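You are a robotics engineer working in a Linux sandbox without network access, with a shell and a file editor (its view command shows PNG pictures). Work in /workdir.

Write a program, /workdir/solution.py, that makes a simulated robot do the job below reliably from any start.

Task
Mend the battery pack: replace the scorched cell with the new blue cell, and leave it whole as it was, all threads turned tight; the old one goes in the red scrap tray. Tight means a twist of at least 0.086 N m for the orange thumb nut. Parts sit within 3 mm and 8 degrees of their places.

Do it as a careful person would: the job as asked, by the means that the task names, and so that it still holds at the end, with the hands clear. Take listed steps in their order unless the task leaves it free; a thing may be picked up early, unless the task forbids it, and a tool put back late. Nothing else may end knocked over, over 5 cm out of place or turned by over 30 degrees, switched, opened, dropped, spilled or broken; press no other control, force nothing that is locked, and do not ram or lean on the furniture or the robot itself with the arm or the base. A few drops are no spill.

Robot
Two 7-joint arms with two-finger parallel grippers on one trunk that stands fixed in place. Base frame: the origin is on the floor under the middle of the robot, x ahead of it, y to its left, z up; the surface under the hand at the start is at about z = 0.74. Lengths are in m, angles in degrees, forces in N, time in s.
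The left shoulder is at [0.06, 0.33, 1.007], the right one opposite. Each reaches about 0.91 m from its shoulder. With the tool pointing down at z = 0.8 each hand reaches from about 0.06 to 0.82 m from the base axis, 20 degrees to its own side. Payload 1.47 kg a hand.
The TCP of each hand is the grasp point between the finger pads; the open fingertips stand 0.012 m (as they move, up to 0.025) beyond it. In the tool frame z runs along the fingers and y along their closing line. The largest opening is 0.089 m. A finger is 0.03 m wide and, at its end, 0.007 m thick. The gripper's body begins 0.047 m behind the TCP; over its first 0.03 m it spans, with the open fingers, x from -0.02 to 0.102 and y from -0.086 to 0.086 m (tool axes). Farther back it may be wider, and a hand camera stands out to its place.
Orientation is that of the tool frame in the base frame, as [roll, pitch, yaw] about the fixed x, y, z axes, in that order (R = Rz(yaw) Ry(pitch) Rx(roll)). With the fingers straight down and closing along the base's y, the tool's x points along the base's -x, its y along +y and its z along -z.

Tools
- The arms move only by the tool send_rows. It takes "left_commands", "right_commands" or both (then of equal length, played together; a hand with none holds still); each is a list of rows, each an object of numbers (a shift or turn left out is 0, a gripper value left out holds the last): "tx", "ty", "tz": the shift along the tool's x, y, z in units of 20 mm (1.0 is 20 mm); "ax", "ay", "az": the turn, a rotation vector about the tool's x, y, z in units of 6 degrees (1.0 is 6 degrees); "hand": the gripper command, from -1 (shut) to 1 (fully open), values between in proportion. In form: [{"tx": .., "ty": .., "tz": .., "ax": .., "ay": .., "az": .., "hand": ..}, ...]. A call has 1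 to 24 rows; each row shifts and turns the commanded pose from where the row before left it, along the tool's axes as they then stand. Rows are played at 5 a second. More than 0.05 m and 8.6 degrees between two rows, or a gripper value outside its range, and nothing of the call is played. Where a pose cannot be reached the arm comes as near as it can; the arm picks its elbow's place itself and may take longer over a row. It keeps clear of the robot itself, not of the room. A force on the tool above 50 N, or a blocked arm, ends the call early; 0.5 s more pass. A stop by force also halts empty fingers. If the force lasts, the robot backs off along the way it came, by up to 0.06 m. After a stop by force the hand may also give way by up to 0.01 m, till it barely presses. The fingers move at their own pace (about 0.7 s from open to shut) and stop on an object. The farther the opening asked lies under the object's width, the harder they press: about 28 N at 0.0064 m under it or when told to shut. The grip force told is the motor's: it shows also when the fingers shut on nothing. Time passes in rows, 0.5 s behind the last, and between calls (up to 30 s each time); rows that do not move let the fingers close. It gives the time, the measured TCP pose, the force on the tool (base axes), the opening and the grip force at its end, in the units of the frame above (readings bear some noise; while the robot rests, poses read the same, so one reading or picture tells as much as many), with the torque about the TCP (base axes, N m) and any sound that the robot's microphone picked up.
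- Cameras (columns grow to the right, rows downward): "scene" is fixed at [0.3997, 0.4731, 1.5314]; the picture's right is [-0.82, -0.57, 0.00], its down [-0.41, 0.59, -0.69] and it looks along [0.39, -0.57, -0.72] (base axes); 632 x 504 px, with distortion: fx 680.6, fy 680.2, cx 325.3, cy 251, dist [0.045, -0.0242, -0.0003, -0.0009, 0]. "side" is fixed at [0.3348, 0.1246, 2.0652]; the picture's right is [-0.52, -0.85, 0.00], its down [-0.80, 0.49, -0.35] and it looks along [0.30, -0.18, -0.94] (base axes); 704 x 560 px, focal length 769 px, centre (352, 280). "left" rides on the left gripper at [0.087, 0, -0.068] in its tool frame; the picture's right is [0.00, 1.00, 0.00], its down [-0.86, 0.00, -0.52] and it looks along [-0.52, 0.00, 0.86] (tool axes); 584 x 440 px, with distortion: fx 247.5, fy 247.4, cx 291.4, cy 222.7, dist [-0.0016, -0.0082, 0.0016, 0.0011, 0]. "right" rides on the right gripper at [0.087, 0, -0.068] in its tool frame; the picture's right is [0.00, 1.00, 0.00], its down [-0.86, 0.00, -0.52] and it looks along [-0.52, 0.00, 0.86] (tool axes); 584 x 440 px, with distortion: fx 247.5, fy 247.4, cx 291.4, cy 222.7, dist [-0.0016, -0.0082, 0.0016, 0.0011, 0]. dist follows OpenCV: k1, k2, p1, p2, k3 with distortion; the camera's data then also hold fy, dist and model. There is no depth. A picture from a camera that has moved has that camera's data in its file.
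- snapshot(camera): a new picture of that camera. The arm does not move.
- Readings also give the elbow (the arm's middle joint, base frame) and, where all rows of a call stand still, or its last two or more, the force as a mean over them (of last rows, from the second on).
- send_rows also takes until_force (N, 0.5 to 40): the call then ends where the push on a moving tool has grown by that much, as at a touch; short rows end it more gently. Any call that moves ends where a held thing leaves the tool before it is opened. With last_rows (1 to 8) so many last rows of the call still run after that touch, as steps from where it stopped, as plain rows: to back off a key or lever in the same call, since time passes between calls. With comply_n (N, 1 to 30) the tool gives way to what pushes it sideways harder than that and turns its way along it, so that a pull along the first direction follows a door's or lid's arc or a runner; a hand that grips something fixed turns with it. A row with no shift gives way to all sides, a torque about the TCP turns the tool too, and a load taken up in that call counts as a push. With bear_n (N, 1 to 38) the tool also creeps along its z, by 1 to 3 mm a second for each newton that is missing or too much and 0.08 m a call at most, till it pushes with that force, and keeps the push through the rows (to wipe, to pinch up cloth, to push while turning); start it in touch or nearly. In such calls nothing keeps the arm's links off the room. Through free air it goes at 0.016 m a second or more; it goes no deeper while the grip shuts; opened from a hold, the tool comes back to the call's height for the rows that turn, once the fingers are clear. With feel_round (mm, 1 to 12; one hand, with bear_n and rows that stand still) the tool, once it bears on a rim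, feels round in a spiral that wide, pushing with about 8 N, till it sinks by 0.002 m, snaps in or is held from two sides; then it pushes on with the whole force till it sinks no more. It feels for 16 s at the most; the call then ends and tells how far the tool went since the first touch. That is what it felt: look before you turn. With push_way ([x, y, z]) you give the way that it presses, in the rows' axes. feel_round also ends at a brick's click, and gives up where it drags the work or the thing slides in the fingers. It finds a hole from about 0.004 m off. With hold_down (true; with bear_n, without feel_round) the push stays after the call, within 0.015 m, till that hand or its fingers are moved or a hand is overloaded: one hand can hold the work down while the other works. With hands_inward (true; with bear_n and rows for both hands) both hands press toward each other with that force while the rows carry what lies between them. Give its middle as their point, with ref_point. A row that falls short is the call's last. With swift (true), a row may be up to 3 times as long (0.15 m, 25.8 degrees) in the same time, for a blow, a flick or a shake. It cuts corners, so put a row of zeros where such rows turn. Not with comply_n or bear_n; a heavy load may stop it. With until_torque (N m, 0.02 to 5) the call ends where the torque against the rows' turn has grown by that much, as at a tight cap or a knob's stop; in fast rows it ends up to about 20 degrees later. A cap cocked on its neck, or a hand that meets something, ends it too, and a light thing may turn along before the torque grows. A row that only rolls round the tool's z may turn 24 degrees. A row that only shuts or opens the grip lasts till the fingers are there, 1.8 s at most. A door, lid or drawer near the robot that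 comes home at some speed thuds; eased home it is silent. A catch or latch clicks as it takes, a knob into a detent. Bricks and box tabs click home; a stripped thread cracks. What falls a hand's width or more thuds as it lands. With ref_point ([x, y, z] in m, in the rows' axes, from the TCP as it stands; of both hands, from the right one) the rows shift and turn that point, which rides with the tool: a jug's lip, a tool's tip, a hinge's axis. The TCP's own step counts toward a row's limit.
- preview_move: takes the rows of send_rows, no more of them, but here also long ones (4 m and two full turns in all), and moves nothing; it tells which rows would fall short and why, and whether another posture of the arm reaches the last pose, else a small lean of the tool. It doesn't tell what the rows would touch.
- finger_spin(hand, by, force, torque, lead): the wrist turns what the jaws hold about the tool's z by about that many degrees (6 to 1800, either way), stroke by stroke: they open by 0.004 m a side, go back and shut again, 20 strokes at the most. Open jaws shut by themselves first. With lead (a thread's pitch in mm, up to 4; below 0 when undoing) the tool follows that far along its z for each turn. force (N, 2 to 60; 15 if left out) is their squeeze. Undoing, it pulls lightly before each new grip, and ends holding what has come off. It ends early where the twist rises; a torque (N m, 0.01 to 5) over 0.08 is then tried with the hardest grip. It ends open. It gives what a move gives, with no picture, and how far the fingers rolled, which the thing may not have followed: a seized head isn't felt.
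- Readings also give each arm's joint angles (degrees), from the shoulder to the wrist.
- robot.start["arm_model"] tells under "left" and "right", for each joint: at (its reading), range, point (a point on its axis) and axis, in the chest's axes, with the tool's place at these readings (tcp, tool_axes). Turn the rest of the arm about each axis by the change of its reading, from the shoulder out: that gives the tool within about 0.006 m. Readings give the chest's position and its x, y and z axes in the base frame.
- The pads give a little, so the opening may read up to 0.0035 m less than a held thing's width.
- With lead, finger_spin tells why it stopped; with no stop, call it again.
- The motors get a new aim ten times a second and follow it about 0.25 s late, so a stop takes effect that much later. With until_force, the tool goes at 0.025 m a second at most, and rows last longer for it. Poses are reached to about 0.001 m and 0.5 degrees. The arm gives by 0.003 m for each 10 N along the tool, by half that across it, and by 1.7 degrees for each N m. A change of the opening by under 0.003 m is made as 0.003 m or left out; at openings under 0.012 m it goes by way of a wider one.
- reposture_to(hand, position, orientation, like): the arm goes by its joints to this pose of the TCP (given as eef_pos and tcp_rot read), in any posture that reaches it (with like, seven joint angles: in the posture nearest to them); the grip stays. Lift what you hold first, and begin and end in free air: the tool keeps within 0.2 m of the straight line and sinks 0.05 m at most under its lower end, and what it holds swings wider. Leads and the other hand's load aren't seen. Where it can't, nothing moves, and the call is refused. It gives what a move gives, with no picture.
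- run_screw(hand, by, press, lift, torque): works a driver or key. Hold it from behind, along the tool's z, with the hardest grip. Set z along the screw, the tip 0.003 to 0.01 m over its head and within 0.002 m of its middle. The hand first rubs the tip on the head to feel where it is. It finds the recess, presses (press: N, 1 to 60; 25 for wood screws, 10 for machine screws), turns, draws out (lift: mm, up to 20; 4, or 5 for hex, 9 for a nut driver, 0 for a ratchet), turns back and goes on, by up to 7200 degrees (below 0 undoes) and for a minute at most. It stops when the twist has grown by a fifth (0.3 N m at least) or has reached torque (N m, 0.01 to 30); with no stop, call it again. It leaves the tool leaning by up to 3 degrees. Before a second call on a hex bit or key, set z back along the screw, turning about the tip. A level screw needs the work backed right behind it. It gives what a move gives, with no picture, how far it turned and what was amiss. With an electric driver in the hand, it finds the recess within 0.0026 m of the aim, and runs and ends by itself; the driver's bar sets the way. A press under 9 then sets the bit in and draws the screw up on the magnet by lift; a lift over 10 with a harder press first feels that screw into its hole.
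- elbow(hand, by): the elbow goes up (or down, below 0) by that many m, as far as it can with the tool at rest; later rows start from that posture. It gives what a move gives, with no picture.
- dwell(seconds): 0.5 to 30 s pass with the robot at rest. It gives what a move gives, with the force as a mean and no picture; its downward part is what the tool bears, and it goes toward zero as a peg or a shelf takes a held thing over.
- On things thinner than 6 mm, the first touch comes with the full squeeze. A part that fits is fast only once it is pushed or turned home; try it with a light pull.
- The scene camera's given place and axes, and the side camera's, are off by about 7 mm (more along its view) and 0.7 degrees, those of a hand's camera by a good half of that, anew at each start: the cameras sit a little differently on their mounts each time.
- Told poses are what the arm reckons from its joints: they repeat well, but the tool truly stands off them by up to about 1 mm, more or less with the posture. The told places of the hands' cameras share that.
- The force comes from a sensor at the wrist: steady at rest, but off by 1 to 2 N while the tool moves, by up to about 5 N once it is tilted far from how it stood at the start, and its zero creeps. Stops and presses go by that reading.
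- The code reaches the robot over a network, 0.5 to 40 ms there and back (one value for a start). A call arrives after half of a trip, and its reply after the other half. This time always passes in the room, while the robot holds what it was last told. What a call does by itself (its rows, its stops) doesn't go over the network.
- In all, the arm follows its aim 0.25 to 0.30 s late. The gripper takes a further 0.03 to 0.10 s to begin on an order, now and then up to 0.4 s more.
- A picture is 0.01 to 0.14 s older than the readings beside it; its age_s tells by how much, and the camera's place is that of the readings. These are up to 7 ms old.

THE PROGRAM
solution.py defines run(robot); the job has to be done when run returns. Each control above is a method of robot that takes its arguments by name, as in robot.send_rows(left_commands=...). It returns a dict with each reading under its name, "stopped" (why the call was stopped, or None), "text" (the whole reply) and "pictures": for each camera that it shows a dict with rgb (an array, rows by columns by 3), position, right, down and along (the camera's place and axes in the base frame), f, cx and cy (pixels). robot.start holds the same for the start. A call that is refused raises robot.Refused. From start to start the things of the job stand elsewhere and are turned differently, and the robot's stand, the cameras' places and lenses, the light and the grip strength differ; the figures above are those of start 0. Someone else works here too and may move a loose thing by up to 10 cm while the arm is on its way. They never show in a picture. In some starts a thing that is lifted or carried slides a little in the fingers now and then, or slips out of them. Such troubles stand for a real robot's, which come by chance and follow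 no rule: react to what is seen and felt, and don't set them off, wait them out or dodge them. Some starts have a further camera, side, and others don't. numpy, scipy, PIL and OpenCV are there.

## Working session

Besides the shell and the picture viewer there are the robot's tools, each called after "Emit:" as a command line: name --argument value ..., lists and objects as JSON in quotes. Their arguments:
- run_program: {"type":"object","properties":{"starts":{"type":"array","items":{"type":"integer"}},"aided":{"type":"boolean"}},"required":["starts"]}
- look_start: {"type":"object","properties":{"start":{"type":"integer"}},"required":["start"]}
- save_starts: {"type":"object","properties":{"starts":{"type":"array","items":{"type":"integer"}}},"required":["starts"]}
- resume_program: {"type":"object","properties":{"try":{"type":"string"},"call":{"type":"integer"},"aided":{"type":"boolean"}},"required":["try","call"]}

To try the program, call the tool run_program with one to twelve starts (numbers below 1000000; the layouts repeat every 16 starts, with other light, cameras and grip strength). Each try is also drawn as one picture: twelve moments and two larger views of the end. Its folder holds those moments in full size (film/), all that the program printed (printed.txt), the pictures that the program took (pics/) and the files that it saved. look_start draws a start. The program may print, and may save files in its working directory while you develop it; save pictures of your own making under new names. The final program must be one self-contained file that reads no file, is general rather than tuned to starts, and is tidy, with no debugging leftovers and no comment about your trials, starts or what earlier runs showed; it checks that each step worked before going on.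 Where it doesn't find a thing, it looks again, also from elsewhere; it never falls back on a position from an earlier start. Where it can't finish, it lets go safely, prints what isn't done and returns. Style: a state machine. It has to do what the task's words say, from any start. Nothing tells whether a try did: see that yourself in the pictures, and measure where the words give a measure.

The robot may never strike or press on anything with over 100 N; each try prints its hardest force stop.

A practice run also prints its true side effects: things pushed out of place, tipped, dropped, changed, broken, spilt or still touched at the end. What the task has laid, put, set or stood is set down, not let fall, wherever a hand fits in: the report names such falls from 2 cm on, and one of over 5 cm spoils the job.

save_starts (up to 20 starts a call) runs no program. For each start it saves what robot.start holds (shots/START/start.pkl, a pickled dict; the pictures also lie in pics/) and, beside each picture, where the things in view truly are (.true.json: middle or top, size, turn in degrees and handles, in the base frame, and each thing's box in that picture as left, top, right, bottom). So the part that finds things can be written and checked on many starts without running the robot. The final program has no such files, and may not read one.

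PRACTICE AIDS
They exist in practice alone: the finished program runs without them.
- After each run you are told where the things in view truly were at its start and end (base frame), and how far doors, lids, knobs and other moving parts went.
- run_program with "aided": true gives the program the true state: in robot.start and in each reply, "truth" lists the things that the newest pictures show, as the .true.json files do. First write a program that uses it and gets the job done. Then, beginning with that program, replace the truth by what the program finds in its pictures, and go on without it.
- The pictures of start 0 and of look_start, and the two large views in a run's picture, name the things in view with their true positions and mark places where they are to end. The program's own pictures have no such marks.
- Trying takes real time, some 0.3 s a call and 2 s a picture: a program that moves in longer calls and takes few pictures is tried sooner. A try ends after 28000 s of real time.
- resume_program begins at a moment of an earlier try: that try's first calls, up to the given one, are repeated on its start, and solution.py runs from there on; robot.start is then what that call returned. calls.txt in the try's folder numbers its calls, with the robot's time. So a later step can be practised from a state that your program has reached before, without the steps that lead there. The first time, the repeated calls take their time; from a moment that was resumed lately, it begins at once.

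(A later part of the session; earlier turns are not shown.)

```bash
cd /workdir && cat src/c_arm.py && sed -n 1,330p src/d_job.py
```

```text
# ------------------------------------------------------------------------------------ arms

class Setback(Exception):
    """A step didn't work; the state machine may try it again."""


class Arm:
    """One arm with its gripper and camera.

    Headings are counted so that the wrist stays within its range: times `sign`, they run from
    the camera facing the robot, round the inner side, to the camera facing the robot again.
    """

    HEADINGS = (-162.0, 138.0)
    MAX_BEARING = 53.0      # from the shoulder inwards; beyond it the elbow meets the trunk

    def __init__(self, robot, side):
        self.robot, self.side = robot, side
        self.sign = 1.0 if side == "left" else -1.0
        self.reading = robot.start
        self.shoulder = np.add(robot.start["chest position"], robot.start["arm_model"][side]["point"][0])
        self.aim = self.pose
        picture = robot.start["pictures"][side]
        axes = Rotation.from_matrix(np.column_stack([picture[k] for k in ("right", "down", "along")]))
        self.mount = inverse(self.pose) @ frame(picture["position"], axes.as_matrix())
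        self.calibrated = False
        self.held = None
        self.grasp = None       # the held thing's pose in the tool frame
        self.top = UP           # the side of it, in its own frame, that is up when it's set down
        self.span = 0.0         # the fingers' opening on it
        self.balks = []         # poses that it has failed to get to
        self.cramped = True     # its joints may stand near their limits

    def read(self, name):
        return self.reading[f"{self.side}_{name}"]

    @property
    def pose(self):
        return frame(self.read("eef_pos"),
                     Rotation.from_euler("xyz", self.read("tcp_rot"), degrees=True).as_matrix())

    @property
    def opening(self):
        return self.read("gripper_width")

    def carry_height(self, pose):
        """The TCP height at which the hand, turned as at `pose`, passes over everything."""
        points = corners(hand_boxes(0.018))
        if self.held is not None:
            points = np.vstack([points, transform(self.grasp, self.held.points)])
        return CARRY_LEVEL - (points @ pose[2, :3]).min()

    def heading(self, pose):
        angle = self.sign * np.degrees(np.arctan2(pose[0, 1], -pose[1, 1]))
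        return self.sign * ((angle + 195.0) % 360.0 - 195.0)

    def to_wrist(self, pose):
        return transform(pose, (0.0, 0.0, -0.247)) - self.shoulder

    def stretch(self, pose):
        """The distance from shoulder to wrist that a pose needs at the least."""
        x, y, z = self.to_wrist(pose) @ pose[:3, :3]
        return float(np.hypot(np.hypot(x, y) - 0.076, z))

    def reaches(self, pose, stretch=MAX_STRETCH):
        """A slanting hand has to point across the arm, or the wrist locks and the elbow swings."""
        (low, high), (ahead, aside) = self.HEADINGS, pose[:2, 3] - self.shoulder[:2]
        outwards, fingers = self.to_wrist(pose)[:2], pose[:2, 2]
        across = abs(outwards @ fingers) < 0.8 * np.linalg.norm(outwards) * np.linalg.norm(fingers)
        return (low <= self.sign * self.heading(pose) <= high
                and MIN_STRETCH <= self.stretch(pose) <= stretch
                and np.degrees(np.arctan2(-self.sign * aside, ahead)) <= self.MAX_BEARING
                and (across or not slants(pose)))

    def balks_near(self, pose):
        return sum(apart(pose, balk) < 0.05 for balk in self.balks)

    def drawn_in(self, pose):
        """The pose, brought towards the shoulder until it is within reach."""
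        inward = np.r_[(self.shoulder - pose[:3, 3])[:2], 0.0]
        step = frame(0.002 * inward / np.linalg.norm(inward))
        for _ in range(300):
            if self.stretch(pose) <= MAX_STRETCH + 0.004:
                break
            pose = step @ pose
        return pose

    def look(self):
        picture = self.robot.snapshot(camera=self.side)["pictures"][self.side]
        return View(picture, self.pose, self.opening, self.mount)

    def play(self, rows, **options):
        """Send rows; returns why they were stopped, or None."""
        for first in range(0, len(rows), 24):
            self.reading = self.robot.send_rows(
                **{f"{self.side}_commands": rows[first:first + 24]}, **options)
            if self.reading["stopped"]:
                break
        self.aim = self.pose
        if self.held is not None and self.opening < self.span - 0.006:
            lost, self.held = self.held, None
            lost.place, lost.pose, lost.fallen = Place.LOST, self.pose @ self.grasp, True
            raise Setback(f"the {lost.name} slipped out of the fingers")
        return self.reading["stopped"]

    def rows_to(self, goal, step):
        first, last = self.heading(self.aim), self.heading(goal)
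        lean = Rotation.from_matrix([(turn("z", -first) @ self.aim)[:3, :3], (turn("z", -last) @ goal)[:3, :3]])
        change = (lean[0].inv() * lean[1]).as_rotvec()
        shift = goal[:3, 3] - self.aim[:3, 3]
        count = int(max(np.linalg.norm(shift) / step,
                        (abs(last - first) + np.degrees(np.linalg.norm(change))) / 8.0)) + 1
        rows, before = [], self.aim
        for share in np.arange(1, count + 1) / count:
            after = (frame(self.aim[:3, 3] + share * shift) @ turn("z", first + share * (last - first))
                     @ frame(axes=(lean[0] * Rotation.from_rotvec(share * change)).as_matrix()))
            delta = inverse(before) @ after
            values = np.r_[delta[:3, 3] / 0.02, Rotation.from_matrix(delta[:3, :3]).as_rotvec(degrees=True) / 6]
            rows.append(dict(zip(("tx", "ty", "tz", "ax", "ay", "az"), values.tolist())))
            before = after
        return rows

    def move(self, goal, step=0.035):
        """Go straight to a pose through free air."""
        stopped = self.play(self.rows_to(goal, step) + [{"tx": 0.0}])
        error = np.linalg.norm(self.pose[:3, 3] - goal[:3, 3])
        if stopped or error > 0.008 or angle_between(self.pose, goal) > 3.0:
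            self.balks.append(goal)
            self.cramped = True
            raise Setback(f"the {self.side} hand didn't get where it was sent")
        if error < 0.0012:
            self.aim = frame(goal[:3, 3] + 0.4 * (self.pose[:3, 3] - goal[:3, 3]), self.pose[:3, :3])

    def feel(self, goal, force, step=0.004):
        """Go straight towards a pose until something resists; returns whether it did."""
        return bool(self.play(self.rows_to(goal, step) + [{"tx": 0.0}], until_force=force))

    def rise_to(self, height):
        if self.pose[2, 3] < height - 0.002:
            self.move(self.drawn_in(at_height(self.pose, height)), step=0.025)

    def travel(self, goal):
        """Go up to the carrying height, across with the fingers down, and down to a pose."""
        if self.cramped:
            self.stand_by()
        start = self.pose
        far = apart(start, goal) > 0.05
        upright = [hand_pose(pose[:3, 3], self.heading(pose)) for pose in (start, goal)
                   if slants(pose) and (far or angle_between(start, goal) > 20.0)]
        height = max(self.carry_height(pose) for pose in (start, *upright, goal))
        self.rise_to(height)
        for pose in upright:
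            self.move(self.drawn_in(at_height(pose, max(height, pose[2, 3]))))
        if far and abs(self.read("joint angles")[4]) > 20.0:
            self.lift_elbow()
        if goal[2, 3] < height - 0.002:
            self.move(self.drawn_in(at_height(goal, height)))
        self.move(goal, step=0.025)

    def lift_elbow(self):
        """The elbow drifts outwards as the wrist turns, which takes the shoulder to its limit."""
        self.reading = self.robot.elbow(hand=self.side, by=0.3)
        self.aim = self.pose

    def roll(self, angle, feed=0.0):
        """Turn about the tool's axis, clockwise from above, and sink by `feed` on the way."""
        count = int(np.ceil(abs(angle) / 23.9))
        self.play([{"az": angle / count / 6, "tz": feed / count / 0.02}] * count)

    def twist_after(self, angle):
        """Turn a little and read the twist at rest, where the sensor is steady."""
        self.play([{"az": angle / 6}, {"az": 0.0}, {"az": 0.0}])
        return self.read("moment")[2]

    def fingers(self, opening):
        aim = self.aim
        self.play([{"hand": float(np.clip(2 * opening / MAX_OPENING - 1, -1.0, 1.0))}])
        if np.linalg.norm(aim[:3, 3] - self.pose[:3, 3]) < 0.001:
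            self.aim = aim

    def stand_by(self):
        """Wait beside the work. Going there by the joints keeps the elbow in, clear of the walls."""
        position, heading = (0.33, 0.33 * self.sign, 1.06), -150.0
        if self.cramped or apart(self.pose, frame(position)) > 0.02:
            self.cramped = False
            self.rise_to(0.98)
            self.reading = self.robot.reposture_to(
                hand=self.side, position=list(position), orientation=[180.0, 0.0, heading * self.sign],
                like=[0.0, -35.0, 0.0, 135.0, 0.0, 80.0, heading])
            self.aim = self.pose

# ------------------------------------------------------------------------------ workbench

class Bench:
    """What is known of the table and the things on it, and the looking that keeps it true."""

    def __init__(self, robot):
        self.arms = [Arm(robot, "left"), Arm(robot, "right")]
        self.active = None      # the arm at work; the other stands by
        self.holder, self.scrap = make_holder(), make_scrap_tray()
        self.cover, self.board = make_cover(), make_board()
        self.nuts = [make_nut(-STUD_X), make_nut(STUD_X)]
        self.new_cell, self.old_cell = make_new_cell(), make_old_cell()
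        self.cells = [self.old_cell, self.new_cell]
        self.parts = [self.cover, self.board, *self.nuts, *self.cells]
        self.grid = map_grid(WORK_AREA)
        self.room = np.zeros(self.grid.shape[:2])       # the width of bare mat round each spot

    def use(self, arm):
        for other in self.arms:
            if other is not arm:
                other.stand_by()
        self.active = arm
        return arm

    def nearest_arm(self, pose):
        return min(self.arms, key=lambda arm: apart(pose, frame(arm.shoulder)) + 0.05 * arm.balks_near(pose))

    def pose_of(self, thing):
        if thing.place is Place.PACK:
            return self.holder.pose @ thing.seat
        for arm in self.arms:
            if arm.held is thing:
                return arm.pose @ arm.grasp
        return thing.pose

    def lose(self, part, why):
        """Note that a part has to be searched for; returns the setback to raise."""
        part.pose, part.place = self.pose_of(part), Place.LOST
        return Setback(f"the {part.name} {why}")

    def load(self, pose, but=None):
        """Boxes round what the holder carries, were it at `pose`."""
        boxes = placed(pose, self.holder.boxes[1:])
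        for part in self.parts:
            if part.place is Place.PACK and part is not but:
                boxes += placed(pose @ part.seat, part.boxes)
        return boxes

    def standing(self, but=None):
        """Boxes round every known thing on the table."""
        boxes = []
        if but is not self.holder and self.holder.pose is not None:
            boxes += placed(self.holder.pose, self.holder.boxes[:1]) + self.load(self.holder.pose, but)
        for thing in (self.scrap, *self.parts):
            resting = thing.place in (Place.TABLE, Place.SCRAP, Place.ASKEW)
            if resting and thing is not but and thing.pose is not None:
                boxes += placed(thing.pose, thing.boxes)
        return boxes

    def obstacles(self, but=None):
        return np.vstack([box_points(box) for box in self.standing(but)])

    def in_hand(self, view):
        return [box for arm in self.arms if arm.held is not None and arm.mount is view.mount
                for box in placed(view.tool @ arm.grasp, arm.held.boxes)]

    def fit_standing(self, views, thing, start, reach=6.0):
        """Fit a thing that stands on the table or on a tray's floor."""
        others = self.standing(thing)

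        def blockers(pose, view):
            return others + self.in_hand(view) + (self.load(pose) if thing is self.holder else [])

        def slack(height):
            return ON_TABLE + (0.0, 0.0, height, 0.0, 0.0, 0.0)

        if thing in (self.holder, self.scrap):
            trusted = any(arm.calibrated and arm.mount is views[0].mount for arm in self.arms)
            return fit(views, thing.pieces, at_height(start, TABLE), slack(0.0 if trusted else 0.005),
                       blockers, reach)
        loose = fit(views, thing.pieces, start, slack(0.002), blockers, reach).pose
        floor = TABLE + (TRAY_FLOOR if loose[2, 3] > TABLE + TRAY_FLOOR / 2 else 0.0)
        return fit(views, thing.pieces, at_height(loose, floor), ON_TABLE, blockers, 4.0)

    def sightings(self, view, thing):
        """The poses at which one view shows an upright thing, nearest its last place first."""
        def starts():
            blockers = self.standing(thing) + self.in_hand(view)
            if thing.pose is None:
                yield from guesses(view, thing, WORK_AREA, blockers)
                return
            yield thing.pose
            area = [(max(low, middle - 0.15), min(high, middle + 0.15))
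                    for middle, (low, high) in zip(thing.pose[:2, 3], WORK_AREA)]
            for pose in sorted(guesses(view, thing, area, blockers), key=lambda pose: apart(pose, thing.pose)):
                yield pose if pose[:2, 0] @ thing.pose[:2, 0] >= 0 else pose @ turn("z", 180.0)

        for start in starts():
            result = self.fit_standing([view], thing, start, reach=10.0)
            if result.holds(*thing.clarity) and (thing not in self.nuts or bore_shows(view, result.pose)):
                yield result.pose

    def spot(self, view, thing):
        """Look for an upright thing in one view and note where it is; returns whether it shows."""
        pose = next(self.sightings(view, thing), None)
        if pose is not None:
            thing.pose = pose
        return pose is not None

    def spot_in(self, views, thing):
        """Likewise, but a new place counts only once a second view bears it out, which it
        doesn't for a picture of the thing on a leaflet."""
        earlier = [] if thing.pose is None else [thing.pose]
        for view in views:
            fresh = []
            for pose in self.sightings(view, thing):
                if any(apart(pose, other) < 0.015 for other in earlier):
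                    thing.pose = pose
                    return True
                fresh.append(pose)
            earlier += fresh
        return False

    def seated_at(self, views, part):
        """Where a part is that sits on or a little over its seat in the pack, or None."""
        seat = self.holder.pose @ part.seat
        if part in self.cells:      # its neighbours leave little but its cap in view
            cap, colour = transform(seat, CELL_CAP), "brown" if part is self.old_cell else "white"
            shares = [view.values(view.patches[colour], cap).mean() for view in views if view.sees(cap).all()]
            return seat if shares and np.mean(shares) > 0.7 else None
        others = [box for other in self.parts if other.place is Place.PACK and other is not part
                  and other.seat[2, 3] + other.height > part.seat[2, 3] + part.height
                  for box in placed(self.pose_of(other), other.boxes)]
        slack = np.array([0.002, 0.002, 0.005, 0.01, 0.01, 0.01])
        results = [fit(views, part.pieces, raised(seat, rise), slack, lambda pose, view: others, 5.0)
                   for rise in (0.0, 0.005, 0.015, 0.03)]
        result = max(results, key=lambda result: result.support)
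        return result.pose if result.holds(support=0.4 if part in self.nuts else 0.5) else None

    def stations(self, arm):
        """Poses from which an arm's camera takes in its side of the table."""
        spots = ((0.40, 0.18, -160.0), (0.58, 0.14, -160.0), (0.56, 0.30, -110.0), (0.50, 0.10, 100.0))
        return [arm.drawn_in(hand_pose((x, y * arm.sign, 1.04), heading * arm.sign))
                for x, y, heading in spots]

    def look_from(self, arm, pose):
        self.use(arm).travel(arm.drawn_in(pose))
        if arm.held is None and arm.opening < MAX_OPENING - 0.003:
            arm.fingers(MAX_OPENING)
        return arm.look()

    def search(self, thing):
        """Look for an upright thing from above its last place, then all over the table."""
        arms = [arm for arm in self.arms if arm.held is not None] or self.arms
        plan = [(arm, pose) for arm in arms for pose in self.stations(arm)]
        if thing.pose is not None:
            arm = arms[0] if len(arms) == 1 else self.nearest_arm(thing.pose)
            plan[:0] = [(arm, hand_pose((*thing.pose[:2, 3], SEARCH_HEIGHT), heading * arm.sign))
                        for heading in (-160.0, -70.0, 100.0)]
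        if not self.spot_in((self.look_from(arm, pose) for arm, pose in plan), thing):
            raise Setback(f"the {thing.name} can't be found")

    def calibrate(self, arm):
        """Find how the camera sits on the hand from views all round the closed pack."""
        start = at_height(self.holder.pose, TABLE)
        rounds = zip(np.linspace(-158.0, 134.0, 7) * arm.sign, (0.97, 0.91, 0.94, 0.91, 0.94, 0.91, 0.93))
        views = [self.look_from(arm, hand_pose((*start[:2, 3], height), heading) @ frame((0.015, 0.0, 0.0)))
                 for heading, height in rounds]
        pieces = self.holder.pieces + [Piece(transform(nut.seat, nut.body), "orange") for nut in self.nuts]
        for reach in (16.0, 4.0):
            result = fit(views, pieces, start, ON_TABLE,
                         lambda pose, view: placed(pose @ self.cover.seat, self.cover.boxes),
                         reach, calibrate=True)
            start = result.pose
            for view in views:
                view.mount = result.mount
        if not result.holds():
            self.search(self.holder)
            raise Setback("the views of the pack don't agree")
        self.holder.pose, arm.mount, arm.calibrated = result.pose, result.mount, True
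        return views

    def mat_evidence(self, view):
        return evidence(view, np.where(view.masks["mat"], 1.0, -1.0), self.grid, TABLE,
                        self.standing() + self.in_hand(view))

    def chart_room(self, bare):
        padded = np.pad(bare, 1).astype(np.uint8)
        self.room = cv2.distanceTransform(padded, cv2.DIST_L2, 3)[1:-1, 1:-1] * MAP_STEP

    def room_at(self, points):
        """The least width of bare mat round some points."""
        cells = np.round((points[:, :2] - self.grid[0, 0]) / MAP_STEP).astype(int)
        cells = np.clip(cells, 0, np.array(self.room.shape) - 1)
        return self.room[cells[:, 0], cells[:, 1]].min(initial=1.0)

    def check_grasp(self, arm, view):
        """Measure how the held thing sits in the fingers now; it may have slid down or pitched."""
        thing, (shift, pitch) = arm.held, arm.held.play
        pads = frame(transform(view.tool, (0.0, 0.0, PAD_MIDDLE))) @ turn("z", arm.heading(view.tool))
        slack = np.array([shift, 0.0005, 0.004, 0.005, pitch, 0.005]) + 2e-5

        def attempt(slide, lean):
            start = nudged(view.tool @ arm.grasp, np.array([0.0, 0.0, -slide, 0.0, lean, 0.0]), pads)
            return fit([view], thing.pieces, start, slack, reach=7.0, pivot=pads)

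        result = attempt(0.0, 0.0)
        if not result.holds(support=0.75):
            slides = np.arange(max(-0.016, -thing.height / 4), min(thing.height, 0.03), 0.004)
            tries = [attempt(slide, lean) for slide in slides for lean in {-2 * pitch, 0.0, 2 * pitch}]
            result = max([result, *tries], key=lambda result: result.support
                         - 8.0 * np.linalg.norm((result.pose - view.tool @ arm.grasp)[:3, 3]))
        if result.holds(support=0.45):
            arm.grasp = inverse(view.tool) @ result.pose


class Finder:
    """Finds a part that got away, however it has landed."""

    def __init__(self, bench):
        self.bench = bench

    def look_round(self, point, height):
        arm = self.bench.nearest_arm(frame(point))
        x, y = max(point[0], 0.36), np.clip(point[1], 0.17 - SIDE_LIMIT, SIDE_LIMIT - 0.17)
        headings = (np.array([-150.0, -60.0, 30.0, 120.0]) + RANDOM.uniform(-10.0, 10.0)) * arm.sign
        if abs(arm.heading(arm.pose) - headings[-1]) < abs(arm.heading(arm.pose) - headings[0]):
            headings = headings[::-1]
        self.bench.use(arm).rise_to(height)
        return [self.bench.look_from(arm, hand_pose((x, y, height), heading) @ frame((0.05, 0.0, 0.0)))
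                for heading in headings]

    def supported(self, part, pose, slack=0.005):
        """Whether a pose has the part resting on the table or on a known thing."""
        points = box_points(placed(pose, part.boxes)[0])
        return (points[:, 2].min() < TABLE + TRAY_FLOOR + slack
                or min(box_distance(box, points).min() for box in self.bench.standing(part)) < 0.008)

    def candidates(self, views, part, radius):
        """Rough poses that fit the views, the likeliest first."""
        matcher = Silhouettes(views, part, self.bench.standing(part))
        poses = [matcher.best_pose(seed) for seed in matcher.seeds(part.pose[:3, 3], radius, count=4)]
        poses = [pose for pose in poses if matcher.agreement(pose) > 0.2 and self.supported(part, pose, 0.014)]
        return sorted(poses, key=lambda pose: 0.5 * apart(pose, part.pose) - matcher.agreement(pose)
                      + 0.6 * max(0.0, matcher.agreement(pose, scale=1.5)))[:2]

    def rough_poses(self, part):
        bench = self.bench
        views = self.look_round(transform(part.pose, part.middle), SEARCH_HEIGHT)
        if apart(part.pose, bench.holder.pose) < 0.2:
            bench.spot_in(views, bench.holder)
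            seated = None if part.seat is None else bench.seated_at(views, part)
            if seated is not None:
                yield seated
        yield from self.candidates(views, part, radius=0.25)
        views += [bench.look_from(arm, pose) for arm in bench.arms for pose in bench.stations(arm)]
        yield from self.candidates(views, part, radius=1.0)

    def right_way_round(self, matcher, pose, part):
        """Of the poses with about the same silhouette, the one that the part is really in.
        Where its two ends look alike, it is taken to point much as it did before."""
        def flipped(pose, axis):
            return pose @ frame(part.middle) @ turn(axis, 180.0) @ frame(-part.middle)

        middle = transform(pose, [part.middle])
        below = middle - np.outer(np.arange(0.0, 0.02, 0.004), UP)
        tops = [corners([box])[:, 2].max() for box in matcher.known
                if box.colour is not None and box_distance(box, below).min() == 0.0]
        floor = max([top for top in tops if top < middle[0, 2]], default=TABLE + TRAY_FLOOR / 2)

        def merit(way):
            if part.marks is not None:
                return matcher.marks_show(way)
            return matcher.agreement(way) - 30.0 * abs(transform(way, part.points)[:, 2].min() - floor)

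        best = max(pose, flipped(pose, "x"), key=merit)
        return best if best[:3, 0] @ part.pose[:3, 0] >= 0.0 else flipped(best, "z")

    def measure(self, views, part, rough):
        """The part's exact pose, from close views round a rough one, or None."""
        known = self.bench.standing(part)
        matcher = Silhouettes(views, part, known)

        def fitted(start, slack=ANYHOW, reach=6.0):
            result = fit(views, outlines(part, start), start, slack, lambda pose, view: known, reach,
                         pivot=frame(transform(start, part.middle)))
            return result._replace(support=result.support * (matcher.agreement(result.pose) > 0.3))

        best = fitted(rough)
        for reach in (6.0, 12.0, 20.0):
            if best.holds(support=0.65):
                break
            loose = self.right_way_round(matcher, matcher.best_pose(transform(rough, part.middle)), part)
            best = max(best, fitted(loose, reach=reach), fitted(levelled(part, loose), reach=reach),
                       key=lambda result: result.support)
            if matcher.agreement(loose) < 0.3:
                break
        if not best.holds(support=0.45):
            blurred = part.round and matcher.agreement(loose) > 0.6 and self.supported(part, loose)
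            return loose if blurred else None
        level = levelled(part, best.pose)
        gap = transform(level, part.points)[:, 2].min() - TABLE
        in_tray = gap > TRAY_FLOOR / 2 and self.bench.room_at(transform(level, [part.middle])) == 0.0
        flat = fitted(raised(level, TRAY_FLOOR * in_tray - gap), ON_TABLE)
        if gap < 2 * TRAY_FLOOR and flat.support > best.support - 0.1:
            best = flat
        return self.right_way_round(matcher, best.pose, part) if self.supported(part, best.pose) else None

    def place_of(self, part, pose):
        bench, upright = self.bench, np.radians(tilt_of(pose)) * max(part.length, part.height) < 0.005
        if part.seat is not None:
            seat = bench.holder.pose @ part.seat
            square = part.round or abs(pose[:3, 1] @ seat[:3, 0]) < 0.03
            rise = pose[2, 3] - seat[2, 3] - (THREAD_LENGTH if part in bench.nuts else 0.0)
            if upright and square and apart(pose, seat) < 0.003 and rise < 0.003:
                return Place.PACK
            if part in bench.cells and apart(pose, seat) < 0.008 and tilt_of(pose) < 20.0 and rise < 0.018:
                part.fallen = True      # it leans in its socket, and the usual grip squares it up
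                return Place.PACK
        if part is bench.old_cell and not part.fallen:
            inside = np.abs(transform(inverse(bench.scrap.pose) @ pose, part.points)[:, :2]).max(axis=0)
            if np.all(inside < (bench.scrap.length / 2, bench.scrap.width / 2)):
                return Place.SCRAP
        return Place.TABLE if upright and pose[2, 3] < TABLE + TRAY_FLOOR + 0.003 else Place.ASKEW

    def find(self, part):
        bench = self.bench
        for rough in self.rough_poses(part):
            height = max(0.91, transform(rough, part.points)[:, 2].max() + 0.09)
```

```bash
cd /workdir && sed -n 331,780p src/d_job.py
```

```text
            views = self.look_round(transform(rough, part.middle), height)
            pose = bench.seated_at(views, part) if part in bench.cells and part.seat is not None else None
            if pose is None:
                pose = self.measure(views, part, rough)
            if pose is not None:
                part.place = self.place_of(part, pose)
                part.pose = frame(pose[:3, 3]) @ turn("z", yaw_of(pose)) if part.place is Place.TABLE else pose
                return
        raise Setback(f"the {part.name} can't be found")


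# -------------------------------------------------------------------------------- handling

# A tool pose at which the fingers span a thing, and the side to have on top afterwards.
Grip = namedtuple("Grip", "cost tool span top")


def drawn_back(tool, rise):
    """A tool pose lifted in the plane of the fingers, so that they slide past what they span."""
    way = UP - tool[2, 1] * tool[:3, 1]
    return frame(rise * way / way[2]) @ tool


def off_the_walls(tool):
    return np.abs(transform(tool, corners(hand_boxes(0.018)))[:, 1]).max() < SIDE_LIMIT


def stance(thing, grasp, top=UP):
    """A held thing's pose when it rests over the origin, `top` up, with the hand's heading 0."""
    across = (grasp[1, :3] @ top) * top - grasp[1, :3]
    across /= np.linalg.norm(across)
    axes = np.array([np.cross(across, top), across, top])
    return frame(-np.r_[(axes @ thing.middle)[:2], (thing.points @ top).min()], axes)


def turns_left(thing, top):
    """How many quarter turns in the fingers make a thing upright from having `top` up."""
    if abs(top[2]) > 0.5:
        return 0 if top[2] > 0.0 else 2
    return 1 if thing.round or abs(top[0]) > 0.5 else 2


def closing_frames(thing, pose):
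    """Turns of a thing's own frame that bring y across two of its opposite sides."""
    spins = [turn("x", angle) for angle in (0.0, 90.0, 180.0, 270.0)]
    if not thing.round:
        return spins
    level = turn("z", np.degrees(np.arctan2(pose[2, 1], pose[2, 0])))
    return [level @ spin for spin in spins + [turn("z", angle) for angle in range(15, 360, 15)]]


def righting_grips(thing, pose):
    """Grips on a thing as it lies, each with a side that pitching the hand can then bring on top.
    The cheap ones hold well, near its middle, and bring it nearest to upright."""
    core = box_points(thing.boxes[0], (0.008, 0.008, 0.005))
    if thing.round:     # the pads touch a rod only along a line
        core = np.outer(np.linspace(*np.unique(thing.body[:, 2]), 30), UP)
    middle = transform(pose, thing.middle)
    body, core = (transform(pose, points) - middle for points in (thing.points, core))
    radius = max(thing.length, thing.height) / 2 + 0.015
    pads = lattice(np.arange(-radius, radius, 0.002), [0.0], np.arange(-radius, radius, 0.002))
    shifts = pads - PAD_MIDDLE * UP
    ranks = np.cumsum(np.arange(24))    # of the pad positions to offer: the best, and ever fewer others

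    def awkward(pitch):
        return 0.15 * ((pitch - 15.0) / 60.0) ** 4 + 0.001 * abs(pitch)

    for spin, pitch in product(closing_frames(thing, pose), range(-30, 61, 15)):
        across = (pose @ spin)[:3, 1]
        span = np.ptp(body @ across)
        if abs(across[2]) > 0.6 or span > MAX_OPENING - 0.006:
            continue
        heading, roll = np.degrees([np.arctan2(across[0], -across[1]), -np.arcsin(across[2])])
        axes = hand_pose(middle, heading, pitch, roll)[:3, :3]
        hand = corners(hand_boxes(span)) @ axes.T
        x, z = np.unique(np.round(core @ axes[:, ::2], 4), axis=0).T[:, None] - shifts.T[::2, :, None]
        inset = np.minimum(0.015 - np.abs(x), np.minimum(fingertip(span) - z, z + 0.010))
        hold = inset.clip(0.0, 0.004).sum(axis=1)
        hold /= hold.max()

        def overhang(up):
            return (body @ up).min() + 0.001 - (hand @ up).min() - shifts @ axes.T @ up

        costs = 0.5 * (1.0 - hold) + 2.0 * np.linalg.norm(pads, axis=1) + awkward(pitch) + 0.3 * abs(across[2])
        costs[(hold < 0.1) | (z.min(axis=1) < -0.030) | (overhang(UP) > 0.0)] = np.inf
        for top in (sign * spin[:3, axis] for axis in (0, 2) for sign in (1.0, -1.0)):
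            up, turns = pose[:3, :3] @ top, turns_left(thing, top)
            final_pitch = np.degrees(np.arctan2(up @ axes[:, 0], -up @ axes[:, 2]))
            if -33.0 < final_pitch < 65.0:
                gap = overhang(up).clip(0.0)    # left under the thing when the hand meets the table
                total = costs + turns + awkward(final_pitch) + 15.0 * gap + RANDOM.uniform(0, 0.08, len(gap))
                total[gap > (0.008 if thing.round and turns else 0.0)] = np.inf
                ranked = np.argsort(total)[:np.isfinite(total).sum()]
                for i in ranked[ranks[ranks < len(ranked)]]:
                    yield Grip(total[i], frame(middle + axes @ shifts[i], axes), span, top)


class Handler:
    """Picking things up, setting them down and fitting them into the pack."""

    def __init__(self, bench):
        self.bench = bench
        self.tried = []     # the tool poses of grips tried on things that lay askew

    def grips(self, thing, pose, pitch):
        """The tool poses that grip a thing standing at `pose`."""
        in_row = thing.place is Place.PACK and thing not in self.bench.nuts
        pads = (0.0, 0.0, thing.grip_height + 0.0003 * pitch - PAD_MIDDLE)
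        return [pose @ hand_pose(pads, heading, pitch) @ frame((0.0, 0.0, -PAD_MIDDLE))
                for heading in range(0, 360, 15 if thing.round and not in_row else 180)]

    def choose_grip(self, thing, onward):
        """The arm and the grip, in the thing's frame, that suit both ends of its way best.

        `onward(arm, grasp)` tells the stretch needed where the thing is to go."""
        bench, pose = self.bench, self.bench.pose_of(thing)
        obstacles, choices = bench.obstacles(thing), []
        for pitch in (0.0, 10.0, 20.0) if thing in bench.cells else (0.0,):
            for tool in self.grips(thing, pose, pitch):
                room = 0.02 if thing.place is Place.PACK else clearance(tool, thing.opening, obstacles)
                for arm in bench.arms:
                    if room > 0.002 and arm.reaches(tool, MAX_STRETCH + 0.012):
                        there = onward(arm, inverse(tool) @ pose)
                        cost = (max(arm.stretch(tool), there, 0.56) + 10 * max(0.0, there - MAX_STRETCH)
                                + 0.002 * pitch + 4 * max(0.0, 0.02 - room) + 0.01 * arm.stretch(tool)
                                + 0.00002 * abs(arm.sign * arm.heading(tool) + 120.0) + 0.1 * arm.balks_near(tool))
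                        choices.append((cost, arm, inverse(pose) @ tool))
        if not choices:
            thing.pose, thing.place = pose, Place.ASKEW
            raise Setback(f"the {thing.name} can't be gripped in the usual way where it stands")
        return min(choices, key=lambda choice: choice[0])[1:]

    def pack_vantage(self, arm, tool):
        """A pose beside the pack, near the tool pose given, with the plate in plain view."""
        pose = self.bench.holder.pose
        across = pose[:3, 1] * np.sign(pose[:3, 1] @ (arm.shoulder - pose[:3, 3]))
        aside = 0.075 if arm.held is None or arm.held.round else 0.14
        position = (*(pose[:3, 3] + aside * across)[:2], max(arm.carry_height(tool), 0.92))
        poses = [hand_pose(position, yaw_of(pose) + side) for side in (0.0, 180.0)]
        return arm.drawn_in(min(poses, key=lambda pose: abs(arm.heading(pose) - arm.heading(tool))
                                + 1000 * (not arm.reaches(pose, 1.0))))

    def close_in(self, arm, target, tool_for):
        """Look at a standing thing from two sides, ending at the pose `tool_for()` over it.

        Returns the last view, or None if the thing wasn't where it was expected."""
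        bench, before, tool = self.bench, target.pose, tool_for()
        if target is bench.holder:
            vantage = self.pack_vantage(arm, tool)
        else:
            heading, height = arm.heading(tool), max(arm.carry_height(tool), tool[2, 3] + 0.04)
            vantage = arm.drawn_in(hand_pose((*tool[:2, 3], height), heading - np.sign(heading) * 70.0))
        arm.travel(vantage)
        views = [arm.look()]
        if not bench.spot(views[0], target):
            if target in bench.parts:
                raise bench.lose(target, "isn't standing where it was")
            bench.search(target)
            return None
        if apart(target.pose, before) > 0.02:
            return None
        if arm.held is not None:
            bench.check_grasp(arm, views[0])
        arm.travel(arm.drawn_in(tool_for()))
        views.append(arm.look())
        result = bench.fit_standing(views, target, target.pose)
        if not result.holds(support=0.55):
            return None
        target.pose = result.pose
        return views[1]

    def view_pack(self, arm):
        """Look at the pack from where the hand is and from beside it; returns the two views."""
        bench = self.bench
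        for _ in range(3):
            before, views = bench.holder.pose, [arm.look()]
            arm.travel(self.pack_vantage(arm, arm.pose))
            views.append(arm.look())
            if not bench.spot(views[1], bench.holder):
                bench.search(bench.holder)
            if apart(bench.holder.pose, before) < 0.005:
                break
        return views

    def rise_over_seat(self, views, part):
        """How far over its seat a part is seen to sit; it counts as lost if it isn't there."""
        pose = self.bench.seated_at(views, part)
        seat = self.bench.pose_of(part)
        if pose is None or apart(pose, seat) > 0.003:
            raise self.bench.lose(part, "doesn't show in its place")
        return pose[2, 3] - seat[2, 3]

    def over(self, tool, thing, gap=0.015):
        """A tool pose drawn back until the fingertips are clear of a thing, or of the pack's studs."""
        top = transform(self.bench.pose_of(thing), thing.points)[:, 2].max()
        if thing.place is Place.PACK:
            top = TABLE + STUD_TOP + 0.005
        return drawn_back(tool, top + gap - transform(tool, corners(hand_boxes(0.018)))[:, 2].min())

    def descend(self, arm, tool, thing):
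        """Lower the open fingers round a thing; returns whether they got there."""
        arm.move(self.over(tool, thing, gap=0.007))
        arm.feel(tool, force=4.0)
        if arm.pose[2, 3] - tool[2, 3] > 0.002:
            arm.move(self.over(tool, thing), step=0.01)
            return False
        return True

    def reach_for(self, thing, onward=lambda arm, grasp: 0.0):
        """Bring a hand's open fingers round an upright thing; returns the arm."""
        bench = self.bench
        target = bench.holder if thing.place is Place.PACK else thing
        for _ in range(4):
            arm, grip = self.choose_grip(thing, onward)
            bench.use(arm).fingers(0.07 if thing.fallen and thing.place is Place.PACK else thing.opening)
            if (self.close_in(arm, target, lambda: self.over(bench.pose_of(thing) @ grip, thing))
                    and self.descend(arm, bench.pose_of(thing) @ grip, thing)):
                return arm
        raise bench.lose(thing, "can't be got between the fingers")

    def grip(self, arm, thing, span=None):
        """Shut the fingers on a thing and check that it is between them."""
        opening = arm.opening
        arm.fingers(0.0)
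        arm.span = arm.opening
        if abs(arm.span - (span or thing.width)) > 0.004:
            arm.fingers(opening)
            raise self.bench.lose(thing, "isn't between the fingers")

    def hold(self, arm, thing, top=UP):
        """Note that the gripped thing now goes with the hand, centred and squared by the fingers."""
        pose = self.bench.pose_of(thing)
        if thing.place is not Place.ASKEW:
            flipped = not thing.round and pose[:2, 0] @ arm.pose[:2, 0] < 0
            pose = frame(pose[:3, 3]) @ turn("z", arm.heading(arm.pose) + 180.0 * flipped)
        arm.grasp = inverse(arm.pose) @ pose
        arm.grasp[1, 3] -= transform(arm.grasp, thing.middle)[1]
        arm.held, arm.top, thing.place, thing.fallen = thing, top, Place.HAND, False

    def lift(self, arm, *waypoints):
        """Lift the thing just gripped without forcing it; if it sticks, put it back."""
        thing, start = arm.held, arm.pose
        for goal in waypoints:
            if all(arm.feel(goal, force=6.0) for _ in range(3)):
                arm.feel(start, force=3.0)
                self.let_go(arm, Place.LOST)
                raise Setback(f"the {thing.name} doesn't come free")

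    def take(self, thing, onward=lambda arm, grasp: 0.0):
        """Pick an upright thing up from the table or out of the pack; returns the arm."""
        in_pack = thing.place is Place.PACK
        arm = self.reach_for(thing, onward)
        self.grip(arm, thing)
        self.hold(arm, thing)
        self.lift(arm, raised(arm.pose, STUD_TOP + 0.006 - thing.seat[2, 3] if in_pack else 0.02))
        if in_pack:
            self.bench.check_grasp(arm, arm.look())
        return arm

    def arm_for(self, tool, opening, obstacles, room=0.002):
        """The arm that best gets its open fingers to a pose that may slant, or None."""
        arms = [arm for arm in self.bench.arms
                if arm.reaches(tool) and arm.reaches(at_height(tool, SEARCH_HEIGHT), 1.0)]
        if arms and off_the_walls(tool) and all(
                clearance(drawn_back(tool, rise), opening, obstacles) > room
                for rise in (0.0, 0.02, 0.04, 0.07)):
            return min(arms, key=lambda arm: arm.stretch(tool) + arm.balks_near(tool))
        return None

    def choose_righting_grip(self, thing):
        """The arm, the cheapest grip that it gets to, and the opening to go there with.
        A grip like one tried before costs more."""
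        def cost(grip):
            return grip.cost + 0.4 * sum(
                apart(grip.tool, tool) < 0.015 and angle_between(grip.tool, tool) < 20.0
                for tool in self.tried)

        obstacles = self.bench.obstacles(thing)
        grips = sorted(righting_grips(thing, thing.pose), key=cost)
        for (play, room), grip in product(((0.012, 0.002), (0.005, 0.0003)), grips):
            opening = min(grip.span + play, MAX_OPENING)
            arm = self.arm_for(grip.tool, opening, obstacles, room)
            if arm is not None:
                self.tried.append(grip.tool)
                return arm, grip, opening
        thing.fallen = False
        raise self.bench.lose(thing, "lies where no hand can get at it")

    def take_askew(self, thing):
        """Pick a thing up as it lies, level it and lift it clear; returns the arm."""
        bench, pose = self.bench, thing.pose
        arm, grip, opening = self.choose_righting_grip(thing)
        hover = self.over(grip.tool, thing)
        bench.use(arm).rise_to(SEARCH_HEIGHT)
        arm.travel(arm.drawn_in(at_height(hover, SEARCH_HEIGHT)))
        arm.fingers(opening)
        arm.move(hover, step=0.025)
        if Silhouettes([arm.look()], thing, bench.standing(thing)).agreement(pose) < -0.1:
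            raise bench.lose(thing, "has moved")
        if not self.descend(arm, grip.tool, thing):
            raise bench.lose(thing, "can't be got between the fingers")
        self.grip(arm, thing, grip.span)
        self.hold(arm, thing, grip.top)
        level = pose if thing.round else levelled(thing, pose)
        level = raised(level, (transform(pose, thing.points) - transform(level, thing.points))[:, 2].max() + 0.003)
        rise = 0.02
        if apart(pose, bench.holder.pose) < 0.09:
            rise = max(rise, TABLE + STUD_TOP + 0.006 - transform(level, thing.points)[:, 2].min())
        tool = level @ inverse(pose) @ arm.pose
        self.lift(arm, tool, raised(tool, rise))
        return arm

    def lower(self, arm, tool, beyond=0.006, step=0.003):
        """Lower the hand until what it holds is borne; returns how far above `tool` that is."""
        for _ in range(3):
            before = arm.pose[2, 3]
            touched = arm.feel(raised(tool, -beyond), 3.0, step)
            gap = arm.pose[2, 3] - tool[2, 3]
            if not touched or gap < 0.002 or before - arm.pose[2, 3] < 0.001:
                break
        return gap

    def let_go(self, arm, place):
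        """Open the fingers and lift them clear."""
        thing = arm.held
        thing.pose, thing.place, arm.held = arm.pose @ arm.grasp, place, None
        arm.fingers(min(arm.span + thing.opening - thing.width, MAX_OPENING))
        arm.move(arm.drawn_in(self.over(arm.pose, thing)), step=0.012)

    def set_down(self, arm, pose, place):
        """Set the held thing down at a pose and see that it stays there."""
        bench, thing, upright = self.bench, arm.held, arm.top[2] > 0.5
        arm.travel(arm.drawn_in(raised(pose @ inverse(arm.grasp), 0.03)))
        bench.check_grasp(arm, arm.look())
        tool = pose @ inverse(arm.grasp)
        arm.move(raised(tool, 0.014), step=0.01)
        self.lower(arm, tool, beyond=0.012, step=0.0015)
        self.let_go(arm, place)
        thing.pose = pose
        if not upright or not bench.spot(arm.look(), thing):
            thing.place = Place.LOST

    def parking_spot(self, arm, arms):
        """A bare spot near the pack for the held thing, where all the arms given get at it and,
        if it isn't upright yet, where there is room to turn it further."""
        bench, thing = self.bench, arm.held
        obstacles = bench.obstacles(thing)
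        hand = np.vstack([box_points(box, (0.02, 0.02, 0.02)) for box in hand_boxes(arm.span)])
        resting = raised(stance(thing, arm.grasp, arm.top), TABLE)
        turns = turns_left(thing, arm.top)
        grips = sorted(righting_grips(thing, resting), key=lambda grip: grip.cost) if turns else []
        grips = [grip for grip in grips if turns_left(thing, grip.top) < turns][:45:3]

        def suits(spot, margin):
            pose, above = spot @ resting, spot @ hand_pose((TABLE + 0.05) * UP, 0.0)
            tool, box = pose @ inverse(arm.grasp), placed(pose, thing.boxes)[0]
            low = transform(tool, hand)
            return (arm.reaches(tool, 0.60) and not arm.balks_near(tool)
                    and all(each.reaches(above, 0.60) for each in arms)
                    and bench.room_at(box_points(box)) > 0.03 * margin
                    and bench.room_at(low[low[:, 2] < TABLE + 0.025]) > 0.0
                    and box_distance(box, obstacles).min() > 0.05 * margin
                    and clearance(tool, arm.span + 0.02, obstacles) > 0.015 * margin
                    and off_the_walls(tool)
                    and (not grips or margin < 0.5
                         or any(self.arm_for(spot @ grip.tool, grip.span + 0.02, obstacles)
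                                for grip in grips)))

        wish = bench.holder.pose[:2, 3] + (-0.15, 0.10 * arm.sign)
        places = bench.grid[::8, ::8][bench.room[::8, ::8] > 0.01]
        places = places[places[:, 0] > 0.32]
        places = places[np.argsort(np.linalg.norm((places - wish) * (1.8, 1.0), axis=1))]
        headings = (-150.0, -90.0, 90.0, -30.0) if thing.round else (-90.0, 90.0, -155.0, -30.0)
        for margin, count in ((1.0, 400), (0.5, len(places)), (0.25, len(places))):
            for (x, y), heading in product(places[:count], (*headings, -120.0, -60.0, 60.0, 120.0)):
                spot = frame((x, y, 0.0)) @ turn("z", heading * arm.sign)
                if (heading in headings or margin < 1.0) and suits(spot, margin):
                    return spot @ resting
        raise Setback(f"there is no room on the table for the {thing.name}")

    def park(self, arm, arms=None):
        """Set the held thing down on a bare spot of the table."""
        bench, thing = self.bench, arm.held
        for _ in range(3):
            pose = self.parking_spot(arm, arms or [arm])
            tool = pose @ inverse(arm.grasp)
            arm.travel(at_height(tool, arm.carry_height(tool)))
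            view = arm.look()
            bench.check_grasp(arm, view)
            taken = morphed(bench.mat_evidence(view) < -0.5, cv2.MORPH_ERODE, 5)
            near = np.linalg.norm(bench.grid - pose[:2, 3], axis=-1) < 0.11
            bench.chart_room((bench.room > 0.0) & ~(near & taken))
            if bench.room_at(transform(pose, box_points(thing.boxes[0]))) > 0.012:
                break
        self.set_down(arm, pose, Place.TABLE)

    def take_to(self, thing, onward):
        """Pick a thing up with a hand that reaches where it is to go, by way of the table if need be."""
        arm = self.take(thing, onward)
        if onward(arm, arm.grasp) > MAX_STRETCH + 0.012:
            self.park(arm, self.bench.arms)
            if thing.place is not Place.TABLE:
                raise Setback(f"the {thing.name} didn't stay where it was put")
            arm = self.take(thing, onward)
        return arm

    def seat_pose(self, arm, thing, grasp, lift=0.0):
        """The tool pose that brings a thing, held as `grasp`, to its seat in the pack."""
        seat = raised(self.bench.holder.pose @ thing.seat, lift)
        if thing in self.bench.nuts:
            poses = [frame(seat[:3, 3]) @ turn("z", -150.0 * arm.sign) @ stance(thing, grasp)]
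        elif thing.round:
            poses = [seat @ turn("z", side) @ stance(thing, grasp) for side in (0.0, 180.0)]
        else:
            poses = [seat]
        return min((pose @ inverse(grasp) for pose in poses),
                   key=lambda tool: round(arm.stretch(tool), 3) + 10 * (not arm.reaches(tool, 1.0))
                   + 1e-6 * arm.sign * arm.heading(tool))

    def install(self, thing, mouth, lift=0.0):
        """Fetch a thing and lower it onto its seat; `mouth` is the height, over that, at which it
        meets its guide. Returns the arm, still holding it."""
        bench, clear = self.bench, STUD_TOP + 0.006 - thing.seat[2, 3] - lift

        def onward(arm, grasp):
            tool = self.seat_pose(arm, thing, grasp)
            return arm.stretch(tool) if arm.reaches(tool, 1.0) else 1.0

        def tool_at(height, shift=(0.0, 0.0)):
            return frame((*shift, 0.0)) @ self.seat_pose(arm, thing, arm.grasp, lift + height)

        arm = self.take_to(thing, onward)
        for shift in ((0.0, 0.0), (0.0, 0.0), (0.001, 0.0), (-0.001, 0.0), (0.0, 0.001), (0.0, -0.001)):
            view = self.close_in(arm, bench.holder, lambda: tool_at(clear))
            if view is None:
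                continue
            bench.check_grasp(arm, view)
            arm.move(tool_at(clear, shift))
            if clear - mouth > 0.012:
                arm.feel(tool_at(mouth + 0.005, shift), force=3.0)
            gap = self.lower(arm, tool_at(0.0, shift))
            if 0.0025 < gap < mouth + 0.003:
                arm.play([{"tx": 0.0}] * 15, bear_n=4.0, comply_n=1.0)
                gap = self.lower(arm, at_height(arm.pose, tool_at(0.0)[2, 3]))
            if gap <= 0.0025:
                return arm
            arm.feel(raised(arm.pose, clear - gap), force=8.0)
        raise Setback(f"the {thing.name} doesn't go onto its seat")
```

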